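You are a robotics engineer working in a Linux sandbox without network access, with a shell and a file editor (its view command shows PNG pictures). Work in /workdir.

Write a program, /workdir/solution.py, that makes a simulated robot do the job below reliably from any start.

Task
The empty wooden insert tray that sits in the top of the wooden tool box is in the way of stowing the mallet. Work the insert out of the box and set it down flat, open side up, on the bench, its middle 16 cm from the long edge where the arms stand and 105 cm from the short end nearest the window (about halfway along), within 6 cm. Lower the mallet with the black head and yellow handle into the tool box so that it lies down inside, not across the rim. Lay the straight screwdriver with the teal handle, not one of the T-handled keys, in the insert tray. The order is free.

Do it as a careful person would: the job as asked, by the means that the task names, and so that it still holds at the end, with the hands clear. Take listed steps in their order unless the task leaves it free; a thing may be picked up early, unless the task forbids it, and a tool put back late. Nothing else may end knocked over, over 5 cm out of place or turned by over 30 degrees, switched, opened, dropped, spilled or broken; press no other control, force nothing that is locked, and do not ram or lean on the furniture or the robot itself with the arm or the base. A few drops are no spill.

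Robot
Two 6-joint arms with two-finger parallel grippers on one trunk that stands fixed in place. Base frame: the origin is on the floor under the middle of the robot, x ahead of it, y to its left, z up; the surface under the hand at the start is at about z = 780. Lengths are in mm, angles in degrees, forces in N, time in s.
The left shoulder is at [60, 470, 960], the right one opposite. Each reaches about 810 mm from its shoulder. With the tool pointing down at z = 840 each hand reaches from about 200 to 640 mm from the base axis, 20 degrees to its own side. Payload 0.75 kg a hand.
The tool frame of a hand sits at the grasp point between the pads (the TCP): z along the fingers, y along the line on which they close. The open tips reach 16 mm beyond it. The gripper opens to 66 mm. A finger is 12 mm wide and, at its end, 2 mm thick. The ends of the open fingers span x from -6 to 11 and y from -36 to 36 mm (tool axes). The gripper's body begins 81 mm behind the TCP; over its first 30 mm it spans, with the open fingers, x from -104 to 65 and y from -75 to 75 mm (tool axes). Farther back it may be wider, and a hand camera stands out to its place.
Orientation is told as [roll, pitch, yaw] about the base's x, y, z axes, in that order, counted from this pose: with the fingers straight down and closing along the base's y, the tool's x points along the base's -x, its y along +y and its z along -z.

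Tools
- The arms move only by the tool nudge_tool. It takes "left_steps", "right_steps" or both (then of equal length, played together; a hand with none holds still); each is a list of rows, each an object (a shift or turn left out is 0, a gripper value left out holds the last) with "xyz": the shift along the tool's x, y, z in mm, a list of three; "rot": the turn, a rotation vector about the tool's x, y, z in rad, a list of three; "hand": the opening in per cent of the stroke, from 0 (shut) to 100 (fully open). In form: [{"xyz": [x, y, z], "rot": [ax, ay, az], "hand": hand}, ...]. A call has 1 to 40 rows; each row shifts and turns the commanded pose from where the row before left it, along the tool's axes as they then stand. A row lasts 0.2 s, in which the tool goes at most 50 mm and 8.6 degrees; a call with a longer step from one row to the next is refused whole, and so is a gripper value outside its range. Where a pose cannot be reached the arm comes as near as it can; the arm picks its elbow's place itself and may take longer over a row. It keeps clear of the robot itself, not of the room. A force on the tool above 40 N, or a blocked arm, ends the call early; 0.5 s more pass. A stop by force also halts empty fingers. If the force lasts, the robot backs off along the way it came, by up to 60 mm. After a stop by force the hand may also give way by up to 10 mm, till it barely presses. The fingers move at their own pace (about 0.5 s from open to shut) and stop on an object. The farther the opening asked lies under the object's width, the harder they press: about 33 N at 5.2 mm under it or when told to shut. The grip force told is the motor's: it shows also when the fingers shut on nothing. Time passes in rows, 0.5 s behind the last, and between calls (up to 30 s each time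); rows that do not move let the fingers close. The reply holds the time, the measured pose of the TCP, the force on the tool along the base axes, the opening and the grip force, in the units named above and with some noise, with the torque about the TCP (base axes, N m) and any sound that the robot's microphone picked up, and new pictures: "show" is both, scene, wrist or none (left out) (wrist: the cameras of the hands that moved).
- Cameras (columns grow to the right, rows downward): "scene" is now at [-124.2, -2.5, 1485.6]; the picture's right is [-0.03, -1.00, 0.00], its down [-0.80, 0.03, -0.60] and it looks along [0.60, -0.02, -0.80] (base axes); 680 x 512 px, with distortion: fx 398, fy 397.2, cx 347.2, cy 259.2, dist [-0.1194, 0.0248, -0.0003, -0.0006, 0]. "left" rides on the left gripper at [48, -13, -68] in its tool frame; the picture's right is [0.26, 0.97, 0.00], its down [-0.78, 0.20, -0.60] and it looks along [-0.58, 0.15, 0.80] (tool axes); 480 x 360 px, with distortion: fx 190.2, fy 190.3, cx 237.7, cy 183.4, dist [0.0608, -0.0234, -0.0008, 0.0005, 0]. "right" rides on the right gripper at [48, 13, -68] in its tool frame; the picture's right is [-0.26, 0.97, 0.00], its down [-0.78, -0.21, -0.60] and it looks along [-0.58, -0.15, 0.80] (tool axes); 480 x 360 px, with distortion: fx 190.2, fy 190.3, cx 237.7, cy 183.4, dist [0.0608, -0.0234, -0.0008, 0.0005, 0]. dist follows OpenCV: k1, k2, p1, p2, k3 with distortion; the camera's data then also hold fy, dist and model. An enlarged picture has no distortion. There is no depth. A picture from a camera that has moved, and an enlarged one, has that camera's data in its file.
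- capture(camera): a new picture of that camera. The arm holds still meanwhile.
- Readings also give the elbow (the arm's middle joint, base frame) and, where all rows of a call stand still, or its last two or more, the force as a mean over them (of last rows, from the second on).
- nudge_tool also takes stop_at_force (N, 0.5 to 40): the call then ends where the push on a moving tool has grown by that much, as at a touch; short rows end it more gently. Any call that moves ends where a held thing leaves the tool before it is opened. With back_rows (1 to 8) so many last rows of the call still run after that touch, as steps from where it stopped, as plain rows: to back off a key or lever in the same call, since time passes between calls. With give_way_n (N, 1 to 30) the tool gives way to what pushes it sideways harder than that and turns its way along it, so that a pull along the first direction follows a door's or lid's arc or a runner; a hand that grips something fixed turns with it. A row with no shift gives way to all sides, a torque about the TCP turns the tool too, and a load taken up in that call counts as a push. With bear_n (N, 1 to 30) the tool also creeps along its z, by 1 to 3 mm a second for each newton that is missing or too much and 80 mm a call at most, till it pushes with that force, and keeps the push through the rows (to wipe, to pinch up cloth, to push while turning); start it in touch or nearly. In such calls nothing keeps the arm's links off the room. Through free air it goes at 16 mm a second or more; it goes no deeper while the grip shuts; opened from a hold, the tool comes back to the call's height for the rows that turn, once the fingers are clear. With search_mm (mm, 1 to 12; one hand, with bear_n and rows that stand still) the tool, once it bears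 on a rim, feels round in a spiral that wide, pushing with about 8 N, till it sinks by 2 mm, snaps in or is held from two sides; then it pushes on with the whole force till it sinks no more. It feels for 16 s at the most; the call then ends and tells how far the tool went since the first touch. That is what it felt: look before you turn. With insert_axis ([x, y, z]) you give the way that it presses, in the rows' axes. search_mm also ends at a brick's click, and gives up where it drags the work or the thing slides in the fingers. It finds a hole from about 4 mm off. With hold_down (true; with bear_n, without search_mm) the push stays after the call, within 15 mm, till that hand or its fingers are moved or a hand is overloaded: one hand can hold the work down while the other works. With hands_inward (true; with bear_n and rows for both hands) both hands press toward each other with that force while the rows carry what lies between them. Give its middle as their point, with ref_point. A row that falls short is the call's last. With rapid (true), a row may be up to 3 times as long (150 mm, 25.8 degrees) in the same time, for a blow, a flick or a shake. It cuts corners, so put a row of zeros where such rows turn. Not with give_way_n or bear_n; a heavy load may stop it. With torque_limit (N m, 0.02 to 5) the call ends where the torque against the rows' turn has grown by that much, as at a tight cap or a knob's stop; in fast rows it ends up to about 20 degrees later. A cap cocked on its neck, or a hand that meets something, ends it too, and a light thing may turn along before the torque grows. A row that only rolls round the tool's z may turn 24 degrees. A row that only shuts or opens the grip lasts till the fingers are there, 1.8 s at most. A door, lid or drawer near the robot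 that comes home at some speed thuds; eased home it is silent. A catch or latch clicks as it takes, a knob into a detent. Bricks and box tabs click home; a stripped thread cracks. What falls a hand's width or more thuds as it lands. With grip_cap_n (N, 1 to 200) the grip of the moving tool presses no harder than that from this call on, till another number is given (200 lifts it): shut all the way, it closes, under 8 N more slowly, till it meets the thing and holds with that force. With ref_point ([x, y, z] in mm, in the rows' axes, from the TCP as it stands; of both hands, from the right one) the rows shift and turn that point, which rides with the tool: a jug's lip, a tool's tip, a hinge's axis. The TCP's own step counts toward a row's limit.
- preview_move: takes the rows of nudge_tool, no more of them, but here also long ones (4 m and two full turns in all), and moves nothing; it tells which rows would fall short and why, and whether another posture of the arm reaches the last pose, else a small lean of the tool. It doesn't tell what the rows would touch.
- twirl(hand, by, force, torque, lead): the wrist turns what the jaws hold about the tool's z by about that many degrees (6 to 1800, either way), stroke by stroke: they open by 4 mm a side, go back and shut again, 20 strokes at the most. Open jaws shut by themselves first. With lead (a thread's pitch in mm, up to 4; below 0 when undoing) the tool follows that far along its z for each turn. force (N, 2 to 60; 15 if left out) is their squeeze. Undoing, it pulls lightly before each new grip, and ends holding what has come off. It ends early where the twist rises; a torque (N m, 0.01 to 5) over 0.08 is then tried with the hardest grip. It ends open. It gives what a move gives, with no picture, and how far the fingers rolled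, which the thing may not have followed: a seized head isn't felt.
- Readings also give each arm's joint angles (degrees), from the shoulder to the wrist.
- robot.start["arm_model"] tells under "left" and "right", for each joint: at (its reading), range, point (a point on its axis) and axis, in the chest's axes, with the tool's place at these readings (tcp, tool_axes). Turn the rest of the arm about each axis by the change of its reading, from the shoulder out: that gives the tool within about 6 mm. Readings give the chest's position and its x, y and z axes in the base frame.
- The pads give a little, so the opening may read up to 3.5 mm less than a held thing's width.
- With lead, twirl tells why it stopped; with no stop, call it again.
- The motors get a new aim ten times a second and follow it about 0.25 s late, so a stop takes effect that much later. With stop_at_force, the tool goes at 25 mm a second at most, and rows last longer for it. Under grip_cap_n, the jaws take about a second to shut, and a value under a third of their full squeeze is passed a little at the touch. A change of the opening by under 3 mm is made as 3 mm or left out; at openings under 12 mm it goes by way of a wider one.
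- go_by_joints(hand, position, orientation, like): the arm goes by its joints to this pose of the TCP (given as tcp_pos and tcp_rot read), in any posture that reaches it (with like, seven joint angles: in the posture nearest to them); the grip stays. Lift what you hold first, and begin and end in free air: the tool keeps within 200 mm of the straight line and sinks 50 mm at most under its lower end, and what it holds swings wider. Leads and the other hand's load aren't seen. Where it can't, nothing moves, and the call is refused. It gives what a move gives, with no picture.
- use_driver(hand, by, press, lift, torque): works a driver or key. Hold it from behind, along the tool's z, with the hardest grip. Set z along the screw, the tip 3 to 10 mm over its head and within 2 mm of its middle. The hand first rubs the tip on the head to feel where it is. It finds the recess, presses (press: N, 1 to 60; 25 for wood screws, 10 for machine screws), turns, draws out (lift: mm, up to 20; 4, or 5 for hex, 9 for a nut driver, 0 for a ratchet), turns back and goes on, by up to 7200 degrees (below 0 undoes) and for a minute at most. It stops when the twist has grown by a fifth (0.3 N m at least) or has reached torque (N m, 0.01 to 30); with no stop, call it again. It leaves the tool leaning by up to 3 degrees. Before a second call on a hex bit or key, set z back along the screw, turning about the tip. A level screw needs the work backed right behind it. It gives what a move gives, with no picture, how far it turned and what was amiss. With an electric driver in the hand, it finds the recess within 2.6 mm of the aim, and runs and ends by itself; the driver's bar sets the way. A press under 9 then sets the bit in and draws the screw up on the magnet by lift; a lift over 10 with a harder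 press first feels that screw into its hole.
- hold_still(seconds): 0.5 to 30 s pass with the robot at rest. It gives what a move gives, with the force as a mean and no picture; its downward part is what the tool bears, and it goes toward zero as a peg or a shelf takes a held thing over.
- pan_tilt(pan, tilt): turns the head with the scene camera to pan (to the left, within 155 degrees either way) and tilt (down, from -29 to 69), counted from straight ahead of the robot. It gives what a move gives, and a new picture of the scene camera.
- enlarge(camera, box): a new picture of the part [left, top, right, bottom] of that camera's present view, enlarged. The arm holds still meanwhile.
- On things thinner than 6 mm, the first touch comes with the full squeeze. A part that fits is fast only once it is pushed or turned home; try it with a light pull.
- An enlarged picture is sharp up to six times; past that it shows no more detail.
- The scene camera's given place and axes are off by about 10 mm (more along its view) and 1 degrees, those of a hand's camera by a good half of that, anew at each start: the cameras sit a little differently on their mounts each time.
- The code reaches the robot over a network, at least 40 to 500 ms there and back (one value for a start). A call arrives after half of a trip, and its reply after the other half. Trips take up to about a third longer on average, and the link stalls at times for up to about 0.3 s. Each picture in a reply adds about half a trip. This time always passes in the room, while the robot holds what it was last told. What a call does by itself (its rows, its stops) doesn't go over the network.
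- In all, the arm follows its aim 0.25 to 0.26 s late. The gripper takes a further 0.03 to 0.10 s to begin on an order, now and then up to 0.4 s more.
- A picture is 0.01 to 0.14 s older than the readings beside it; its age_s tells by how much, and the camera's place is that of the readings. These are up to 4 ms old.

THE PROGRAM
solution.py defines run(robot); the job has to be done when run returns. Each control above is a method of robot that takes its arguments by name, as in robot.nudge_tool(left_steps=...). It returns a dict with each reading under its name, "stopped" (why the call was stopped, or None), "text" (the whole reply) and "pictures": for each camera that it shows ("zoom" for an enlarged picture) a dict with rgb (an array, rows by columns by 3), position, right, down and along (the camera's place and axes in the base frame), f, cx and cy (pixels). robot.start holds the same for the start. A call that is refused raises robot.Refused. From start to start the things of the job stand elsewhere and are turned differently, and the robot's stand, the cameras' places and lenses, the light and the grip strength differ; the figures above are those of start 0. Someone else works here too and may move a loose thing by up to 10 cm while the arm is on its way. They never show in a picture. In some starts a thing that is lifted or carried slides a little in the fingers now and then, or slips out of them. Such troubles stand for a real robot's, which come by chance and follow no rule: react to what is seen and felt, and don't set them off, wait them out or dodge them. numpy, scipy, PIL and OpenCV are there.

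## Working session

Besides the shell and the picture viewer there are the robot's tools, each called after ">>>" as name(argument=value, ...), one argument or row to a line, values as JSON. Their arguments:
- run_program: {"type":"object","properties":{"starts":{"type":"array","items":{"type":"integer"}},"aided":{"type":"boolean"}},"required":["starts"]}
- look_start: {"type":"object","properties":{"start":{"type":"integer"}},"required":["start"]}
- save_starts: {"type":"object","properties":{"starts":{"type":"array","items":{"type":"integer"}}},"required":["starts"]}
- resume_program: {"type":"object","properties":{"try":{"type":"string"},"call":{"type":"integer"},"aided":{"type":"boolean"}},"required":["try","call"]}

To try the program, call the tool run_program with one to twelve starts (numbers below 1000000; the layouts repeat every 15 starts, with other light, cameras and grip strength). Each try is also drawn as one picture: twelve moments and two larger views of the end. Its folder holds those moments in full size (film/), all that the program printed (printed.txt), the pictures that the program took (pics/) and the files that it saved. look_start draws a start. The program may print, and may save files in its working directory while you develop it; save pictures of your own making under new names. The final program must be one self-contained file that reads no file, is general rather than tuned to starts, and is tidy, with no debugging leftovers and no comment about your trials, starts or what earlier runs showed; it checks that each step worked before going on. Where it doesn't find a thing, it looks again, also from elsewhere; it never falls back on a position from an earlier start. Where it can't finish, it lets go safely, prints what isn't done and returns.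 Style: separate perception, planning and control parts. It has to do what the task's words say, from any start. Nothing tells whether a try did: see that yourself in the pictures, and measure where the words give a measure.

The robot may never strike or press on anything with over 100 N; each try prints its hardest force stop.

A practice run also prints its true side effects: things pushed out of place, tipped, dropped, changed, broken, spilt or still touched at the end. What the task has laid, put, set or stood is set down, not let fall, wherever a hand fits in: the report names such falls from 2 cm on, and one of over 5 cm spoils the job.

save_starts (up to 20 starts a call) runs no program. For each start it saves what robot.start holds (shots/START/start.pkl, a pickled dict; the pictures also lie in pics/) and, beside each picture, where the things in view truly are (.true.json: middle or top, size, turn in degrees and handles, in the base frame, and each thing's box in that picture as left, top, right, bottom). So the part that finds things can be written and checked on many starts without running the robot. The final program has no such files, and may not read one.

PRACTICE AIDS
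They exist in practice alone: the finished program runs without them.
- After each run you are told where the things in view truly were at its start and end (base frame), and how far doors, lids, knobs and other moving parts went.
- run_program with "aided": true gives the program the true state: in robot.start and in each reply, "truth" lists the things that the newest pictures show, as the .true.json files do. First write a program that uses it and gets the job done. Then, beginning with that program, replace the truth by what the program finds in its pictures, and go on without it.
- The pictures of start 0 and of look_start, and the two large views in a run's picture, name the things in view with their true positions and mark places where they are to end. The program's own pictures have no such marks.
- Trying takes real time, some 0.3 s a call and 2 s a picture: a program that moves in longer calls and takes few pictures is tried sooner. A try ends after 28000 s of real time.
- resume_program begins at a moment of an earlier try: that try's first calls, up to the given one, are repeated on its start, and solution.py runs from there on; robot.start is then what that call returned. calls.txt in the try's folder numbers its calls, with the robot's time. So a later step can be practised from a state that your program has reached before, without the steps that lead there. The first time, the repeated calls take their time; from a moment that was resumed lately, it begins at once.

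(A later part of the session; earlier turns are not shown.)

```bash
cd /workdir; cat src/00_head.py src/10_geometry.py src/20_things.py src/25_robot_shape.py
```

```text
"""Clears the insert tray out of the tool box, stows the mallet in the box and lays the screwdriver in the tray.

The file goes from models of the things and the robot over perception, planning and control to the job itself.
Lengths are in mm and angles in degrees; poses are in the base frame unless told otherwise.
"""

import contextlib
import copy
import itertools
from dataclasses import dataclass, replace
from functools import cached_property

import cv2
import numpy as np
from scipy.sparse.csgraph import dijkstra
from scipy.spatial.transform import Rotation


# ----------------------------------------------------------------------------
# Geometry
# ----------------------------------------------------------------------------

UP = np.array([0.0, 0.0, 1.0])
TOOL_DOWN = np.diag([-1.0, 1.0, -1.0])


def unit(v):
    v = np.asarray(v, float)
    return v / np.linalg.norm(v, axis=-1, keepdims=True)


def turn(axis, degrees):
    """Rotation matrix about an axis."""
    return Rotation.from_rotvec(unit(axis) * np.radians(degrees)).as_matrix()


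def heading(v):
    """Direction of a vector seen from above, in degrees."""
    return float(np.degrees(np.arctan2(v[1], v[0])))


def direction(degrees):
    return np.array([np.cos(np.radians(degrees)), np.sin(np.radians(degrees)), 0.0])


def wrap(degrees, period=360.0):
    return (degrees + period / 2) % period - period / 2


class Pose:
    """A rigid placement: position p and rotation matrix R."""

    def __init__(self, p=(0, 0, 0), R=None):
        self.p = np.array(p, float)
        self.R = np.eye(3) if R is None else np.array(R, float)

    @staticmethod
    def flat(x, y, z, yaw):
        return Pose((x, y, z), turn(UP, yaw))

    @staticmethod
    def small(six):
        """From a shift in mm and a rotation vector in degrees."""
        return Pose(six[:3], Rotation.from_rotvec(np.radians(six[3:6])).as_matrix())

    def __matmul__(self, other):
        R = self.R @ other.R
        return Pose(self.R @ other.p + self.p, 1.5 * R - 0.5 * R @ R.T @ R)  # keeps rounding errors from growing

    def __repr__(self):
        rpy = Rotation.from_matrix(self.R).as_euler("xyz", degrees=True)
        return f"{np.round(self.p, 1).tolist()} {np.round(rpy, 1).tolist()}"

    def six(self):
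        return np.r_[self.p, Rotation.from_matrix(self.R).as_rotvec(degrees=True)]

    def inverse(self):
        return Pose(-self.R.T @ self.p, self.R.T)

    def apply(self, points):
        return np.asarray(points, float) @ self.R.T + self.p

    def local(self, points):
        return (np.asarray(points, float) - self.p) @ self.R

    def shifted(self, shift):
        return Pose(self.p + shift, self.R)

    def led(self, step):
        """Shifted and turned about its own origin, along the outer axes."""
        return Pose(self.p + step.p, step.R @ self.R)

    def toward(self, other, share):
        spin = Rotation.from_matrix(self.R.T @ other.R).as_rotvec()
        return Pose(self.p + share * (other.p - self.p), self.R @ Rotation.from_rotvec(share * spin).as_matrix())

    def gap(self, other):
        """Distance in mm and angle in degrees to another pose."""
        cosine = np.clip((np.trace(self.R.T @ other.R) - 1) / 2, -1, 1)
        return float(np.linalg.norm(other.p - self.p)), float(np.degrees(np.arccos(cosine)))

    @property
    def yaw(self):
        return heading(self.R[:, 0])

    @property
    def tilt(self):
        return float(np.degrees(np.arccos(np.clip(self.R[2, 2], -1, 1))))


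class Block:
    """A cuboid between two corners given in a frame."""

    def __init__(self, low, high, frame=None):
        self.low, self.high = np.minimum(low, high).astype(float), np.maximum(low, high).astype(float)
        self.frame = frame or Pose()

    def placed(self, pose):
        return Block(self.low, self.high, pose @ self.frame)

    def grown(self, margin):
        return Block(self.low - margin, self.high + margin, self.frame)

    def distance(self, points):
        """Signed distance of points from the surface."""
        q = self.frame.local(points)
        d = np.maximum(self.low - q, q - self.high)
        return np.linalg.norm(np.maximum(d, 0), axis=-1) + np.minimum(d.max(axis=-1), 0)

    def entry(self, eye, rays):
        """How many times its length each ray from the eye goes before it meets the block."""
        origin, rays = self.frame.local(eye), rays @ self.frame.R
        rays = np.where(np.abs(rays) < 1e-9, 1e-9, rays)
        a, b = (self.low - origin) / rays, (self.high - origin) / rays
        near, far = np.minimum(a, b), np.maximum(a, b)
        enter = np.maximum(np.maximum(near[..., 0], near[..., 1]), near[..., 2])
        leave = np.minimum(np.minimum(far[..., 0], far[..., 1]), far[..., 2])
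        return np.where((enter < leave) & (leave > 0), enter, np.inf)

    def skin(self, step):
        """Points spread over the surface."""
        axes = [np.linspace(a, b, int(np.ceil((b - a) / step)) + 1) for a, b in zip(self.low, self.high)]
        grid = np.stack(np.meshgrid(*axes, indexing="ij"), -1).reshape(-1, 3)
        outer = (np.isclose(grid, self.low) | np.isclose(grid, self.high)).any(axis=1)
        return self.frame.apply(grid[outer])


class Turned:
    """A convex turned part: (station, radius) pairs along the x axis of a frame, flattened in z by oval."""

    def __init__(self, profile, frame=None, oval=1.0):
        self.frame, self.oval = frame or Pose(), oval
        self.stations, self.radii = np.array(profile, float).T
        x = np.union1d(self.stations, np.arange(self.stations[0], self.stations[-1], 12.0))[:, None, None]
        angles = np.linspace(0, 2 * np.pi, 48, endpoint=False)
        circle = np.c_[0 * angles, np.cos(angles), oval * np.sin(angles)]
        self.mesh = self.frame.apply(np.interp(x, self.stations, self.radii) * circle + x * (1, 0, 0)).reshape(-1, 3)

    def hides(self, eye, points):
        q = self.frame.local(points - np.arange(1.5, 130, 4.0)[:, None, None] * unit(points - eye))
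        radii = np.interp(q[..., 0], self.stations, self.radii, 0, 0)
        return (np.hypot(q[..., 1], q[..., 2] / self.oval) < radii - 0.8).any(axis=0)


def bar(a, b, radius):
    """A block of square section from point a to point b."""
    along = unit(b - a)
    side = unit(np.cross(UP if abs(along[2]) < 0.99 else [1.0, 0, 0], along))
    frame = Pose(a, np.column_stack([along, side, np.cross(along, side)]))
    return Block((0, -radius, -radius), (np.linalg.norm(b - a), radius, radius), frame)


def placed(blocks, pose):
    return [block.placed(pose) for block in blocks]


def first_entry(blocks, eye, rays):
    out = np.full(rays.shape[:-1], np.inf)
    for block in blocks:
        out = np.minimum(out, block.entry(eye, rays))
    return out


def outline(half_x, half_y, z):
    """The four sides of a level rectangle, as pairs of points."""
    c = [(half_x, half_y, z), (-half_x, half_y, z), (-half_x, -half_y, z), (half_x, -half_y, z)]
    return [(c[i], c[(i + 1) % 4]) for i in range(4)]


def uprights(half_x, half_y, low, high):
    return [((sx * half_x, sy * half_y, low), (sx * half_x, sy * half_y, high)) for sx in (-1, 1) for sy in (-1, 1)]


def open_case(half_x, half_y, height, wall, floor):
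    """Floor and four walls of an open case that stands on its frame's origin."""
    blocks = [Block((-half_x, -half_y, 0), (half_x, half_y, floor))]
    for s in (-1, 1):
        blocks.append(Block((s * half_x, -half_y, 0), (s * (half_x - wall), half_y, height)))
        blocks.append(Block((-half_x, s * half_y, 0), (half_x, s * (half_y - wall), height)))
    return blocks


def skin(blocks, step):
    return np.concatenate([block.skin(step) for block in blocks])


# ----------------------------------------------------------------------------
# What the things look like (mm, each in its own frame)
# ----------------------------------------------------------------------------

# Bench: origin at the corner of its top from which the task measures, x across it, y along it.
BENCH_Z = 780.0
BENCH_SIZE, BENCH_SLAB = (1200.0, 2100.0), 42.0
BENCH_BLOCKS = [Block((0, 0, -BENCH_SLAB), (*BENCH_SIZE, 0))]
BENCH_SIDES = [((x, 0, z), (x, BENCH_SIZE[1], z)) for x, z in ((0, 0), (0, -BENCH_SLAB), (BENCH_SIZE[0], 0))]
BENCH_ENDS = [((0, y, 0), (BENCH_SIZE[0], y, 0)) for y in (0, BENCH_SIZE[1])]
GOAL_FROM_EDGE, GOAL_FROM_END, GOAL_TOLERANCE = 160.0, 1050.0, 60.0

BOX_HALF, BOX_HEIGHT, BOX_WALL, BOX_FLOOR = (125.0, 200.0), 178.0, 11.0, 10.0
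BOX_INNER = (BOX_HALF[0] - BOX_WALL, BOX_HALF[1] - BOX_WALL)
LEDGE_TOP, LEDGE_SIZE = 148.0, 10.0
BOX_BLOCKS = open_case(*BOX_HALF, BOX_HEIGHT, BOX_WALL, BOX_FLOOR) + [
    Block((s * BOX_INNER[0], -BOX_INNER[1], LEDGE_TOP - LEDGE_SIZE), (s * (BOX_INNER[0] - LEDGE_SIZE), BOX_INNER[1], LEDGE_TOP))
    for s in (-1, 1)]
BOX_INSIDE_EDGES = outline(*BOX_INNER, BOX_FLOOR) + [
    ((s * x, -BOX_INNER[1], z), (s * x, BOX_INNER[1], z)) for s in (-1, 1)
    for x, z in ((BOX_INNER[0], LEDGE_TOP), (BOX_INNER[0] - LEDGE_SIZE, LEDGE_TOP - LEDGE_SIZE))]
BOX_EDGES = (outline(*BOX_HALF, BOX_HEIGHT) + outline(*BOX_INNER, BOX_HEIGHT) + outline(*BOX_HALF, 0.0)
             + uprights(*BOX_HALF, 0.0, BOX_HEIGHT) + BOX_INSIDE_EDGES)

TRAY_HALF, TRAY_HEIGHT, TRAY_WALL = (112.0, 98.0), 28.0, 6.0
TRAY_INNER = (TRAY_HALF[0] - TRAY_WALL, TRAY_HALF[1] - TRAY_WALL)
TRAY_BLOCKS = open_case(*TRAY_HALF, TRAY_HEIGHT, TRAY_WALL, TRAY_WALL)
TRAY_EDGES = (outline(*TRAY_HALF, TRAY_HEIGHT) + outline(*TRAY_INNER, TRAY_HEIGHT)
              + outline(*TRAY_INNER, TRAY_WALL) + outline(*TRAY_HALF, 0.0))

# Mallet: origin in the middle of the head, x along the handle. Handle parts are (from, to, radius).
HEAD_RADIUS, HEAD_HALF = 29.0, 50.0
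SHAFT, GRIP, CAP = (29.0, 184.0, 11.5), (184.0, 265.0, 15.5), (265.0, 290.0, 13.5)
MALLET_DROOP, SHAFT_OVAL = 3.0, 0.88
HEAD_PROFILE = [(-HEAD_HALF, 24), (-47, 27), (-31, 28.1), (-15, 28.8), (0, HEAD_RADIUS)]
MALLET_PARTS = [Turned(HEAD_PROFILE + [(-x, r) for x, r in HEAD_PROFILE[-2::-1]], Pose(R=turn(UP, 90)))] + [
    Turned(profile, oval=SHAFT_OVAL) for profile in (
        [(28, SHAFT[2]), (169, SHAFT[2])], [(169, 12.3), (SHAFT[1], 12.3)], [(GRIP[0], GRIP[2]), (GRIP[1], GRIP[2])],
        [(CAP[0], CAP[2]), (CAP[1] - 6, CAP[2]), (CAP[1], 8.5)])]
MALLET_BLOCKS = [Block((-HEAD_RADIUS, -HEAD_HALF, -12), (HEAD_RADIUS, HEAD_HALF, 12), Pose(R=turn([0, 1, 0], a)))
                 for a in (0, 45, 90, 135)] + [Block((a, -r, -r), (b, r, r)) for a, b, r in (SHAFT, GRIP, CAP)]

# Screwdriver: origin in the middle of the handle, x toward the tip.
HANDLE, BLADE = (-36.0, 36.0, 9.0), (36.0, 120.0, 2.1)
DRIVER_PARTS = [Turned([(HANDLE[0], 6.5), (-32, 8.8), (32, 8.8), (HANDLE[1], 6.5)]), Turned([(x, BLADE[2]) for x in BLADE[:2]])]
DRIVER_BLOCKS = [Block((a, -r, -r), (b, r, r)) for a, b, r in (HANDLE, BLADE)]


def lying_mallet(x, y, yaw, floor=BENCH_Z):
    return Pose((x, y, floor + HEAD_RADIUS), turn(UP, yaw) @ turn([0, 1, 0], MALLET_DROOP))


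def lying_driver(x, y, yaw, floor=BENCH_Z):
    return Pose.flat(x, y, floor + HANDLE[2], yaw)


SHAPES = {"box": BOX_BLOCKS, "tray": TRAY_BLOCKS, "mallet": MALLET_BLOCKS, "screwdriver": DRIVER_BLOCKS}
TOOL_ENDS = {"mallet": [(0, -HEAD_HALF, 0), (0, HEAD_HALF, 0), (-HEAD_RADIUS, 0, 0), (CAP[1], 0, 0)],
             "screwdriver": [(HANDLE[0], 0, 0), (BLADE[1], 0, 0)]}


class Scene:
    """Where the things are, as far as known."""

    def __init__(self):
        self.poses = {}
        self.bench = None

    def contents(self, name):
        """The things that go along when that one is moved."""
        if name == "box":
            return [other for other, pose in self.poses.items() if other != name and self.holds(name, pose.p)]
        return ["screwdriver"] if name == "tray" and self.lies_in("screwdriver", name) else []

    def move(self, name, pose):
        for other in self.contents(name):
            self.poses[other] = pose @ self.poses[name].inverse() @ self.poses[other]
        self.poses[name] = pose

    def others(self, name):
        """The poses of all but that thing and what would be carried in it."""
        carried = [name] + (self.contents(name) if name == "tray" else [])
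        return {other: pose for other, pose in self.poses.items() if other not in carried}

    def blocks(self, left_out=None):
        return [block for name, pose in self.others(left_out).items() for block in placed(SHAPES[name], pose)]

    def holds(self, case, points, slack=0.0):
        """Whether all the points lie over the inside of the box or the tray."""
        inner = np.array(BOX_INNER if case == "box" else TRAY_INNER)
        return case in self.poses and bool((np.abs(self.poses[case].local(points)[..., :2]) < inner + slack).all())

    def floor_under(self, point):
        """The height of the topmost floor at a place."""
        if self.holds("tray", point):
            return self.poses["tray"].p[2] + TRAY_WALL
        return BENCH_Z + BOX_FLOOR * self.holds("box", point)

    def lies_in(self, name, case):
        """Whether a tool lies wholly inside the box or the tray, below its rim."""
        if name not in self.poses or case not in self.poses:
            return False
        ends = self.poses[name].apply(TOOL_ENDS[name])
        heights = self.poses[case].local(ends)[:, 2]
        rim, slack = (BOX_HEIGHT - HEAD_RADIUS, 35.0) if case == "box" else (TRAY_HEIGHT, 4.0)
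        return self.holds(case, ends, slack) and 0 < heights.min() and heights.max() < rim

    @property
    def tray_seated(self):
        return "tray" in self.poses and self.holds("box", self.poses["tray"].p)

    @property
    def tray_goal(self):
        return self.bench.apply((GOAL_FROM_EDGE, GOAL_FROM_END, 0.0))


# ----------------------------------------------------------------------------
# What the robot looks like (its hand in the tool frame, its stand in the base frame)
# ----------------------------------------------------------------------------

SIDES = ("left", "right")
TIP, STROKE, PAD_MIDDLE = 17.0, 66.0, 3.0
PALM_BLOCKS = [Block((-28, -75, -116), (26, 75, -81)), Block((-104, -26, -140), (-28, 26, -84)),
               Block((42, -24, -88), (65, 24, -67)), Block((-36, -36, -215), (36, 36, -116))]
STAND_FRONT = 182.0
STAND_BLOCKS = [Block((-200, -640, 700), (STAND_FRONT, 640, 838))] + [
    Block((-30, s * 385, 838), (145, s * 555, 985)) for s in (-1, 1)]


def finger_blocks(opening):
    steps = ((TIP, 2, -4, 10, 7), (2, -14, -8, 15, 14), (-14, -30, -11, 18, 23), (-30, -44, -13, 23, 31), (-44, -81, -18, 30, 42))
    return [Block((x0, s * opening / 2, z0), (x1, s * (opening / 2 + thick), z1))
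            for s in (-1, 1) for z0, z1, x0, x1, thick in steps]


def fingertips(opening):
    return np.array([(x, s * (opening / 2 + 1), TIP) for x in (-3, 9) for s in (-1, 1)])


def finger_edges(side, opening):
    """The fingers' outline as the camera on that hand sees it."""
    near, y, end = (-1 if side == "left" else 1), opening / 2 + 1.2, 20.7
    edges = [((8.2, near * (y - 2.5), end), (13.2, near * (y + 8.7), -5)), ((8.2, -near * y, end), (14, -near * y, -5))]
    for s in (-1, 1):
        edges += [((8.2, s * y, end), (-2.8, s * y, end)), ((-2.8, s * y, end), (-10, s * y, -20))]
    return edges


def read_pose(reply, side):
    angles = Rotation.from_euler("xyz", reply[side + "_tcp_rot"], degrees=True)
    return Pose(reply[side + "_tcp_pos"], angles.as_matrix() @ TOOL_DOWN)


class ArmModel:
    """One arm's links, and how far its hand and its camera lie from where the readings put them."""

    SAG = 10.0

    def __init__(self, start, side):
        self.side = side
        model = start["arm_model"][side]
        points = np.array(model["point"]) + start["chest position"]
        self.shoulder, elbow, wrist = points[1], points[3], points[5]
        self.upper, self.fore = np.linalg.norm(elbow - self.shoulder), np.linalg.norm(wrist - elbow)
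        self.hand = np.linalg.norm(np.array(model["tcp"]) + start["chest position"] - wrist)
        self.sense = np.sign(model["axis"][0][2])
        self.limits = np.array(model["range"])[[0, 1, 3, 4, 5, 6]]
        self.crook = np.radians(model["at"][3]) - np.arccos(unit(elbow - self.shoulder) @ unit(wrist - elbow))
        self.offset, self.twist = np.zeros(3), np.eye(3)
        self.camera = read_pose(start, side).inverse() @ told_pose(start["pictures"][side])

    def facing(self, points, turns):
        """For tool poses, the turn about the vertical that takes the base's x into the plane of the arm."""
        x, y, _ = (points - self.hand * turns[..., 2] - self.shoulder).T
        return Rotation.from_rotvec(np.multiply.outer(np.arctan2(y, x), UP)).as_matrix()

    def tool(self, reply):
        read = read_pose(reply, self.side)
        facing = self.facing(read.p, read.R)
        return Pose(read.p + facing @ self.offset, facing @ self.twist @ facing.T @ read.R)

    def opening(self, reply):
        return reply[self.side + "_gripper_width"]

    def as_read(self, points, turns):
        facing = self.facing(points, turns)
        return points - facing @ self.offset, facing @ self.twist.T @ facing.swapaxes(-1, -2) @ turns

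    def correct(self, reply, tool):
        """Takes note that the tool truly had this pose at those readings. Such errors turn with the arm's plane."""
        read = read_pose(reply, self.side)
        facing = self.facing(read.p, read.R)
        self.offset, self.twist = (tool.p - read.p) @ facing, facing.T @ tool.R @ read.R.T @ facing

    def fingers(self, reply):
        return placed(finger_blocks(self.opening(reply)), self.tool(reply))

    def links(self, reply):
        tool, elbow = self.tool(reply), np.array(reply[self.side + "_elbow"])
        wrist = tool.apply((0, 0, -self.hand))
        return placed(PALM_BLOCKS, tool) + [bar(self.shoulder, elbow, 60), Block(elbow - 75, elbow + 75),
                                            bar(elbow, wrist, 28), bar(wrist + 0.4 * (elbow - wrist), wrist, 42)]

    def joints(self, points, turns):
        """Joint angles and elbows for read tool poses, with the elbow up, and how much reach is to spare."""
        d = points - self.hand * turns[:, :, 2] - self.shoulder
        span = np.linalg.norm(d, axis=1)
        longest = self.upper + self.fore
        s = np.clip(span, 100, longest - 0.01)
        way = np.arctan2(d[:, 1], d[:, 0])
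        lean = np.arccos(d[:, 2] / span) - np.arccos((self.upper ** 2 + s ** 2 - self.fore ** 2) / (2 * self.upper * s))
        bend = np.arccos((s ** 2 - self.upper ** 2 - self.fore ** 2) / (2 * self.upper * self.fore))
        elbows = self.shoulder + self.upper * np.c_[np.sin(lean) * np.cos(way), np.sin(lean) * np.sin(way), np.cos(lean)]
        M = Rotation.from_euler("ZY", np.c_[way, lean + bend]).as_matrix().transpose(0, 2, 1) @ turns
        angles = np.degrees(np.c_[self.sense * way, lean - self.crook, bend + self.crook,
                                  self.sense * np.unwrap(np.arctan2(M[:, 1, 2], M[:, 0, 2])),
                                  np.arccos(np.clip(M[:, 2, 2], -1, 1)),
                                  self.sense * np.unwrap(np.arctan2(M[:, 2, 1], -M[:, 2, 0]))])
        return angles, elbows, np.minimum(longest - span, np.hypot(d[:, 0], d[:, 1]) - 100)

    def posture(self, track):
        """Elbows, wrists, spare reach (mm) and spare joint travel (degrees) along a track."""
        angles, elbows, spare = self.joints(*self.as_read(track.p + self.SAG * UP, track.R))
        travel = np.minimum(angles - self.limits[:, 0], self.limits[:, 1] - angles).min(axis=1)
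        return elbows, track.p - self.hand * track.R[:, :, 2], spare, np.minimum(travel, angles[:, 4] - 12)

    def swung(self, pose, shoulder, elbow):
        """A read tool pose with the shoulder leant and the elbow bent further by those angles."""
        axis = np.cross(UP, pose.apply((0, 0, -self.hand)) - self.shoulder)
        for pivot, angle in ((self.joints(pose.p[None], pose.R[None])[1][0], elbow), (self.shoulder, shoulder)):
            pose = Pose(pivot, turn(axis, angle)) @ pose.shifted(-pivot)
        return pose
```

```bash
cd /workdir; cat src/30_camera.py src/32_cases.py
```

```text
# ----------------------------------------------------------------------------
# Perception: pictures and edge fitting
# ----------------------------------------------------------------------------

GOOD_FIT = 0.55
PIECE_SHARES = np.linspace(0.08, 0.92, 7)


def told_pose(picture):
    axes = np.column_stack([picture["right"], picture["down"], picture["along"]])
    return Pose(picture["position"], Rotation.from_matrix(axes).as_matrix())


class View:
    """A picture with its lens, the pose of its camera and the robot's parts that hide things in it."""

    def __init__(self, picture, pose, screens=()):
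        self.rgb = np.ascontiguousarray(picture["rgb"])
        self.pose = pose
        self.focal = np.array([picture["f"], picture.get("fy", picture["f"])], float)
        self.centre = np.array([picture["cx"], picture["cy"]], float)
        self.dist = np.array(picture.get("dist", np.zeros(5)), float)
        self.size = np.array(self.rgb.shape[1::-1])
        self.screens = placed(screens, pose.inverse())
        self.shade = np.log(cv2.GaussianBlur(self.rgb.astype(np.float32), (0, 0), 0.7) + 12.0)

    @cached_property
    def paints(self):
        """How yellow, how dark and how teal each pixel is, in steps that the eye would just call clear."""
        r, g, b = self.shade.transpose(2, 0, 1)
        yellow = np.maximum(g - b - 1.3 * np.abs(r - g), 0)
        teal = np.maximum(g - r - 1.5 * np.maximum(b - g, 0) - np.maximum(g - b - 0.1, 0), 0)
        return np.dstack([yellow / 0.1, -(r + g + b) / 0.9, teal / 0.1]).astype(np.float32)

    def pixels(self, q):
        """Pixels of points given in the camera's frame."""
        n = q[..., :2] / np.maximum(q[..., 2:], 1e-3)
        r2 = np.minimum((n ** 2).sum(-1, keepdims=True), 2.8)
        k1, k2, p1, p2, _ = self.dist
        x, y = np.clip(n[..., :1], -2, 2), np.clip(n[..., 1:], -2, 2)
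        skew = np.concatenate([2 * p1 * x * y + p2 * (r2 + 2 * x * x), p1 * (r2 + 2 * y * y) + 2 * p2 * x * y], -1)
        return (n * (1 + k1 * r2 + k2 * r2 ** 2) + skew) * self.focal + self.centre

    def project(self, points):
        return self.pixels(self.pose.local(points))

    def scale(self, points):
        """Pixels per mm at the points."""
        return self.focal[0] / np.maximum(self.pose.local(points)[..., 2], 1e-3)

    def rays(self, pixels):
        """Rays through the pixels, in the camera's frame and of depth one."""
        n = (pixels - self.centre) / self.focal
        ones = np.ones(n.shape[:-1] + (1,))
        for _ in range(6):
            n = n + (pixels - self.pixels(np.concatenate([n, ones], -1))) / self.focal
        return np.concatenate([n, ones], -1)

    def on_level(self, pixels, z):
        """Where the rays through the pixels meet a level plane."""
        rays = self.rays(np.asarray(pixels, float)) @ self.pose.R.T
        return self.pose.p + rays * (z - self.pose.p[2]) / np.minimum(rays[..., 2:], -1e-3)

    def obstacles(self, blocks):
        return self.screens + placed(blocks, self.pose.inverse())

    def shows(self, points, blocks=(), border=3):
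        """Whether points lie in the picture with neither the robot nor the blocks before them."""
        q = self.pose.local(points)
        uv = self.pixels(q)
        inside = (q[..., 2] > 10) & (uv >= border).all(-1) & (uv <= self.size - 1 - border).all(-1)
        return inside & (first_entry(self.obstacles(blocks), np.zeros(3), q) >= 1)

    def clarity(self, points, blocks):
        """From 0 to 1, how well small things at the points could be made out."""
        return self.shows(points, blocks, 25) * np.minimum(1, 300 / np.linalg.norm(points - self.pose.p, axis=1)) ** 3

    def sight(self, blocks, step=3):
        """For each pixel, the depth at which the robot or one of the blocks begins; zero at the border."""
        grid = np.dstack(np.meshgrid(*(np.arange(0, n, step) + step // 2 for n in self.size))).astype(float)
        depth = np.minimum(first_entry(self.obstacles(blocks), np.zeros(3), self.rays(grid)), 1e4).astype(np.float32)
        depth = cv2.resize(depth, None, fx=step, fy=step, interpolation=cv2.INTER_NEAREST)
        depth = cv2.erode(depth[:self.size[1], :self.size[0]], np.ones((3, 3), np.uint8))
        depth[[0, -1]], depth[:, [0, -1]] = 0, 0
        return depth

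    def within(self, sight, q, uv):
        """Whether points, given in the camera's frame and as pixels, lie before what bounds the sight."""
        at = np.clip(uv + 0.5, 0, self.size - 1).astype(int)
        return (q[..., 2] > 10) & (q[..., 2] < sight[at[..., 1], at[..., 0]])

    def sample(self, image, uv):
        flat = np.clip(uv, -1e4, 1e4).reshape(-1, uv.shape[-2], 2).astype(np.float32)
        out = cv2.remap(image, flat[..., 0], flat[..., 1], cv2.INTER_LINEAR, borderMode=cv2.BORDER_REPLICATE)
        return out.reshape(uv.shape[:-1] + image.shape[2:])


def edge_pieces(edges, length):
    """Cuts edges into pieces, each given by seven points along it."""
    pieces = []
    for a, b in np.array(edges, float):
        count = max(1, round(np.linalg.norm(b - a) / length))
        shares = (np.arange(count)[:, None] + PIECE_SHARES) / count
        pieces.append(a + shares[..., None] * (b - a))
    return np.concatenate(pieces)


def edge_candidates(view, uv, normals, reach, keep=7):
    """Offsets and strengths of the colour steps that run parallel to each projected piece."""
    offsets = np.arange(-reach, reach + 0.25, 0.5)
    strips = view.sample(view.shade, uv[:, :, None] + offsets[:, None] * normals[:, None, None])
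    slopes = np.gradient(strips, 0.5, axis=2)
    profile = np.linalg.norm(np.median(slopes, axis=1), axis=-1) / np.sqrt(3)
    inner = profile[:, 1:-1]
    peaks = np.where((inner >= profile[:, :-2]) & (inner > profile[:, 2:]), inner, 0.0)
    best = np.argsort(-peaks, axis=1)[:, :keep]
    left, top, right = (np.take_along_axis(profile, best + i, 1) for i in range(3))
    place = offsets[best + 1] + 0.25 * (left - right) / np.minimum(left - 2 * top + right, -1e-9)
    height = np.take_along_axis(peaks, best, 1)
    return np.where(height > 0, place, 1e3), height ** 2 / (height ** 2 + 0.035 ** 2)


def piece_normals(uv):
    return unit(uv[:, -1] - uv[:, 0]) @ np.array([[0, 1.0], [-1, 0]])


def edge_support(view, pieces):
    """From 0 to 1, how clear an edge lies right on each piece."""
    uv = view.project(pieces)
    place, strength = edge_candidates(view, uv, piece_normals(uv), 4, 3)
    return (strength * np.exp(-0.5 * (place / 1.2) ** 2)).max(axis=1)


def fit_edges(measures, sigma, starts=150):
    """Finds the parameters, zero beforehand give or take sigma, that lay model edges onto picture edges.

    measures holds (view, locate) pairs; locate(parameters) gives the visible pieces in the camera's frame.
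    Returns the parameters, the share of the pieces that found an edge, and the parameters' covariance.
    """
    sigma = np.asarray(sigma, float)
    size = len(sigma)
    rng = np.random.default_rng(0)
    best = np.zeros(size)
    for widths, count in (((8, 6, 4, 3, 2.5, 2, 1.5, 1.5), starts), ((3, 2.5, 2, 1.5, 1.2, 1.2), starts // 4), ((1.2, 1.0, 1.0, 1.0), 1)):
        parts = []
        for view, locate in measures:
            uv = view.pixels(locate(best * sigma))
            normals = piece_normals(uv)
            moved = [view.pixels(locate((best + 0.02 * e) * sigma)[:, 3]) - uv[:, 3] for e in np.eye(size)]
            slope = np.einsum("kmi,mi->mk", np.array(moved), normals) / 0.02
            spread = np.median(np.linalg.norm(slope, axis=1))
            reach = int(np.clip(3 * spread + 5, 8, 70)) if count == starts else 10
            parts.append((slope, *edge_candidates(view, uv, normals, reach, 12)))
        slope, place, strength = (np.concatenate(part) for part in zip(*parts))
        scatter = 1.0 if count == starts else min(1.0, 3.0 / np.median(np.linalg.norm(slope, axis=1)))
        steps = rng.normal(size=(count, size)) * scatter
        steps[0] = 0
        for width in widths:
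            miss = place - (steps @ slope.T)[..., None]
            pull = strength * np.exp(-0.5 * (miss / width) ** 2)
            pick = pull.argmax(axis=2)[..., None]
            support = np.take_along_axis(pull, pick, 2)[..., 0]
            weight = support / max(width, 1.0) ** 2
            normal = np.einsum("nm,mi,mj->nij", weight, slope, slope, optimize=True) + np.eye(size)
            right = (weight * np.take_along_axis(miss, pick, 2)[..., 0]) @ slope - (best + steps)
            steps = steps + np.linalg.solve(normal, right[..., None])[..., 0]
        winner = np.argmax(support.sum(axis=1) - 0.25 * ((best + steps) ** 2).sum(axis=1))
        best = best + steps[winner]
    return best * sigma, float(support[winner].mean()), np.linalg.inv(normal[winner]) * np.outer(sigma, sigma)


def visible_pieces(view, pieces, pose, blocks):
    """The pieces of a thing's edges that show in a view; blocks are what may hide them."""
    points = pose.apply(pieces)
    uv = view.project(points)
    seen = view.shows(points, [block.grown(-0.4) for block in blocks]).all(axis=1)
    return pieces[seen & (np.linalg.norm(uv[:, -1] - uv[:, 0], axis=1) > 4)]


class Joinery:
    """The edges of a thing that is made of blocks."""

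    def __init__(self, edges, length, blocks):
        self.pieces, self.blocks = edge_pieces(edges, length), blocks

    def shown(self, view, pose, others):
        return visible_pieces(view, self.pieces, pose, others + placed(self.blocks, pose))


class Turnery:
    """The outline of a thing that is made of turned parts."""

    PIECE_PIXELS = 14

    def __init__(self, parts):
        self.parts = parts

    @staticmethod
    def outline(part, camera, step):
        """A part's outline as a camera sees it, in pieces that each span the angle step (rad)."""
        q = camera.local(part.mesh)
        q = q[(q[:, 2] > 15) & (np.abs(q[:, :2]).max(axis=1) < 2.5 * q[:, 2])]
        if len(q) < 3:
            return np.zeros((0, 7, 3))
        flat = np.c_[q[:, :2], np.ones(len(q))] / q[:, 2:]
        ring = cv2.convexHull(flat[:, :2].astype(np.float32), returnPoints=False)[:, 0]
        ring = flat[np.r_[ring, ring[0]]]
        along = np.r_[0, np.cumsum(np.linalg.norm(np.diff(ring[:, :2], axis=0), axis=1))]
        count = max(6, int(along[-1] / step))
        at = (np.arange(count)[:, None] + PIECE_SHARES) * along[-1] / count
        u, v, w = (np.interp(at, along, column) for column in ring.T)
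        return camera.apply(np.stack([u / w, v / w, 1 / w], axis=-1))

    def shown(self, view, pose, others):
        camera = pose.inverse() @ view.pose
        pieces = np.concatenate([self.outline(part, camera, self.PIECE_PIXELS / view.focal[0]) for part in self.parts])
        pieces = visible_pieces(view, pieces, pose, others)
        for part in self.parts:
            pieces = pieces[~part.hides(camera.p, pieces[:, ::3].reshape(-1, 3)).reshape(-1, 3).any(axis=1)]
        return pieces


def fit_shape(views, shape, others, guess, sigma, pivot=None, starts=150):
    """Fits a thing's edges; sigma tells how far it may be shifted and turned about the pivot, else its own frame.

    Returns the pose and the share of the edges that were found, which is None if too little is in sight.
    """
    sigma = np.array(sigma, float)
    free = np.eye(6)[sigma > 0]
    pivot, score = pivot or guess, None
    offset = pivot.inverse() @ guess
    for scale in (1.0, 0.35, 0.15):
        shown = [(view, offset.apply(shape.shown(view, pivot @ offset, others))) for view in views]
        if sum(len(seen) for _, seen in shown) < 10:
            return pivot @ offset, None
        measures = [(view, lambda x, frame=view.pose.inverse() @ pivot, p=seen: (frame @ Pose.small(x @ free)).apply(p))
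                    for view, seen in shown if len(seen)]
        x, score, _ = fit_edges(measures, sigma[sigma > 0] * scale, starts)
        pivot = pivot @ Pose.small(x @ free)
    return pivot @ offset, score


def best_fit(fits, least=GOOD_FIT):
    """The pose of the best of some fits, if it is good."""
    pose, score = max(fits, key=lambda fit: fit[1] or 0.0, default=(None, None))
    return pose if score and score > least else None


# ----------------------------------------------------------------------------
# Perception: the bench, the box and the tray
# ----------------------------------------------------------------------------

BOX, TRAY = Joinery(BOX_EDGES, 40, BOX_BLOCKS), Joinery(TRAY_EDGES, 30, TRAY_BLOCKS)
BENCH = Joinery(BENCH_SIDES + BENCH_ENDS, 50, BENCH_BLOCKS)
INSIDE_PIECES = edge_pieces(BOX_INSIDE_EDGES, 25)
WORK_MIDDLE, WORK_RADIUS = np.array([450.0, 0.0]), 620.0


def find_rectangles(views, z, half, blocks, middle, radius, yaws, step, count):
    """The likeliest places (x, y, yaw) of a level rectangle whose middle is within radius of the given one."""
    n = int((radius + np.hypot(*half)) / step) + 2
    ticks = np.arange(-n, n + 1) * step
    points = np.dstack([*np.meshgrid(middle[0] + ticks, middle[1] + ticks), np.full((len(ticks),) * 2, z)])
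    tensor, cover = np.zeros(points.shape, np.float32), np.zeros(points.shape[:2], np.float32)
    for view in views:
        q = view.pose.local(points)
        uv = view.pixels(q)
        seen = cv2.erode(view.within(view.sight(blocks), q, uv).astype(np.float32), np.ones((3, 3), np.uint8))
        flat = view.sample(view.shade, uv)
        gx, gy = (cv2.Sobel(flat, cv2.CV_32F, *order, scale=0.125) for order in ((1, 0), (0, 1)))
        tensor += np.dstack([(gx * gx).mean(-1), (gx * gy).mean(-1), (gy * gy).mean(-1)]) * seen[..., None]
        cover += seen
    tensor /= np.maximum(cover, 1)[..., None]
    hx, hy = (int(round(h / step)) for h in half)
    found = []
    for yaw in yaws:
        c, s = np.cos(np.radians(yaw)), np.sin(np.radians(yaw))
        across_x, across_y = (tensor @ np.float32(w) for w in ((c * c, 2 * c * s, s * s), (s * s, -2 * c * s, c * c)))
        lean = (across_x - across_y) / (across_x + across_y + 0.04 ** 2)
        lean = cv2.warpAffine(lean, cv2.getRotationMatrix2D((n, n), float(yaw), 1), lean.shape)
        ends = cv2.dilate(cv2.boxFilter(lean, -1, (1, 2 * hy + 1), normalize=False), np.ones((1, 3), np.uint8))
        sides = cv2.dilate(cv2.boxFilter(-lean, -1, (2 * hx + 1, 1), normalize=False), np.ones((3, 1), np.uint8))
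        score = sum(np.roll(ends, k * hx, 1) + np.roll(sides, k * hy, 0) for k in (-1, 1))
        score[np.hypot(*np.meshgrid(ticks, ticks)) > radius] = -np.inf
        for _ in range(count):
            row, column = np.unravel_index(score.argmax(), score.shape)
            found.append((score[row, column], *(middle + turn(UP, yaw)[:2, :2] @ ticks[[column, row]]), yaw))
            score[max(row - 2, 0):row + 3, max(column - 2, 0):column + 3] = -np.inf
    best = []
    for _, x, y, yaw in sorted(found, reverse=True):
        if all(np.hypot(x - u, y - v) > 2.5 * step or abs(wrap(yaw - w, 180)) > 6 for u, v, w in best):
            best.append((x, y, yaw))
    return best[:count]


def edge_clarity(views, edges, pose, others):
    """From 0 to 1, how clearly some edges show, and how much of them."""
    shown = [(view, pose.apply(visible_pieces(view, edge_pieces(edges, 50), pose, others))) for view in views]
    found = [edge_support(view, pieces) for view, pieces in shown if len(pieces)]
    return sum(map(np.sum, found)) / (sum(map(len, found)) + 8)


def find_bench(views, box, others):
    """The bench's frame, given that its near edge runs between the robot's stand and the box."""
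    half = np.array(BENCH_SIZE) / 2
    middle = np.array([half[0] + box.p[0] - BOX_HALF[0], 0.0])
    fits = []
    for x, y, yaw in find_rectangles(views, BENCH_Z, half, others, middle, 600.0, np.arange(-8, 8.1, 1), 8.0, 12):
        corner = Pose.flat(x, y, BENCH_Z, yaw) @ Pose((*-half, 0))
        if corner.local((STAND_FRONT, 0, 0))[0] < 50 and corner.local(box.p)[0] > BOX_HALF[0] - 40:
            pose, _ = fit_shape(views, BENCH, others, corner, (10, 10, 0, 0, 0, 0.7))
            fits.append((pose, np.prod([edge_clarity(views, edges, pose, others) for edges in (BENCH_SIDES, BENCH_ENDS)]) ** 0.5))
    return best_fit(fits, 0.4)


def box_guesses(views):
    rim = np.array(BOX_HALF) - BOX_WALL / 2
    found = find_rectangles(views, BENCH_Z + BOX_HEIGHT, rim, [], WORK_MIDDLE, WORK_RADIUS, np.arange(-90, 90, 3), 6.0, 6)
    return [Pose.flat(x, y, BENCH_Z, yaw) for x, y, yaw in found]


def tray_guesses(views, others):
    rim = np.array(TRAY_HALF) - TRAY_WALL / 2
    found = find_rectangles(views, BENCH_Z + TRAY_HEIGHT, rim, others, WORK_MIDDLE, WORK_RADIUS, np.arange(-90, 90, 4), 5.0, 8)
    return [Pose.flat(x, y, BENCH_Z, yaw) for x, y, yaw in found]


def seated_tray(box, along):
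    return box @ Pose((0, along, LEDGE_TOP))


def find_seated_tray(views, box):
    """Slides the tray along the ledges to where it best explains what shows inside the box; None if it is empty."""
    travel = BOX_INNER[1] - TRAY_HALF[1]
    options = [seated_tray(box, along) for along in np.linspace(-travel, travel, 61)] + [None]
    ends = TRAY.pieces[np.abs(TRAY.pieces[:, 0, 1] - TRAY.pieces[:, -1, 1]) < 1]
    walls = placed(BOX_BLOCKS, box)

    def evidence(tray):
        blocks = walls + (placed(TRAY_BLOCKS, tray) if tray else [])
        total = 0.0
        for view, (pose, pieces) in itertools.product(views, [(box, INSIDE_PIECES)] + ([(tray, ends)] if tray else [])):
            seen = visible_pieces(view, pieces, pose, blocks)
            total += (edge_support(view, pose.apply(seen)) - 0.45).sum() if len(seen) else 0.0
        return total

    return max(options, key=evidence)
```

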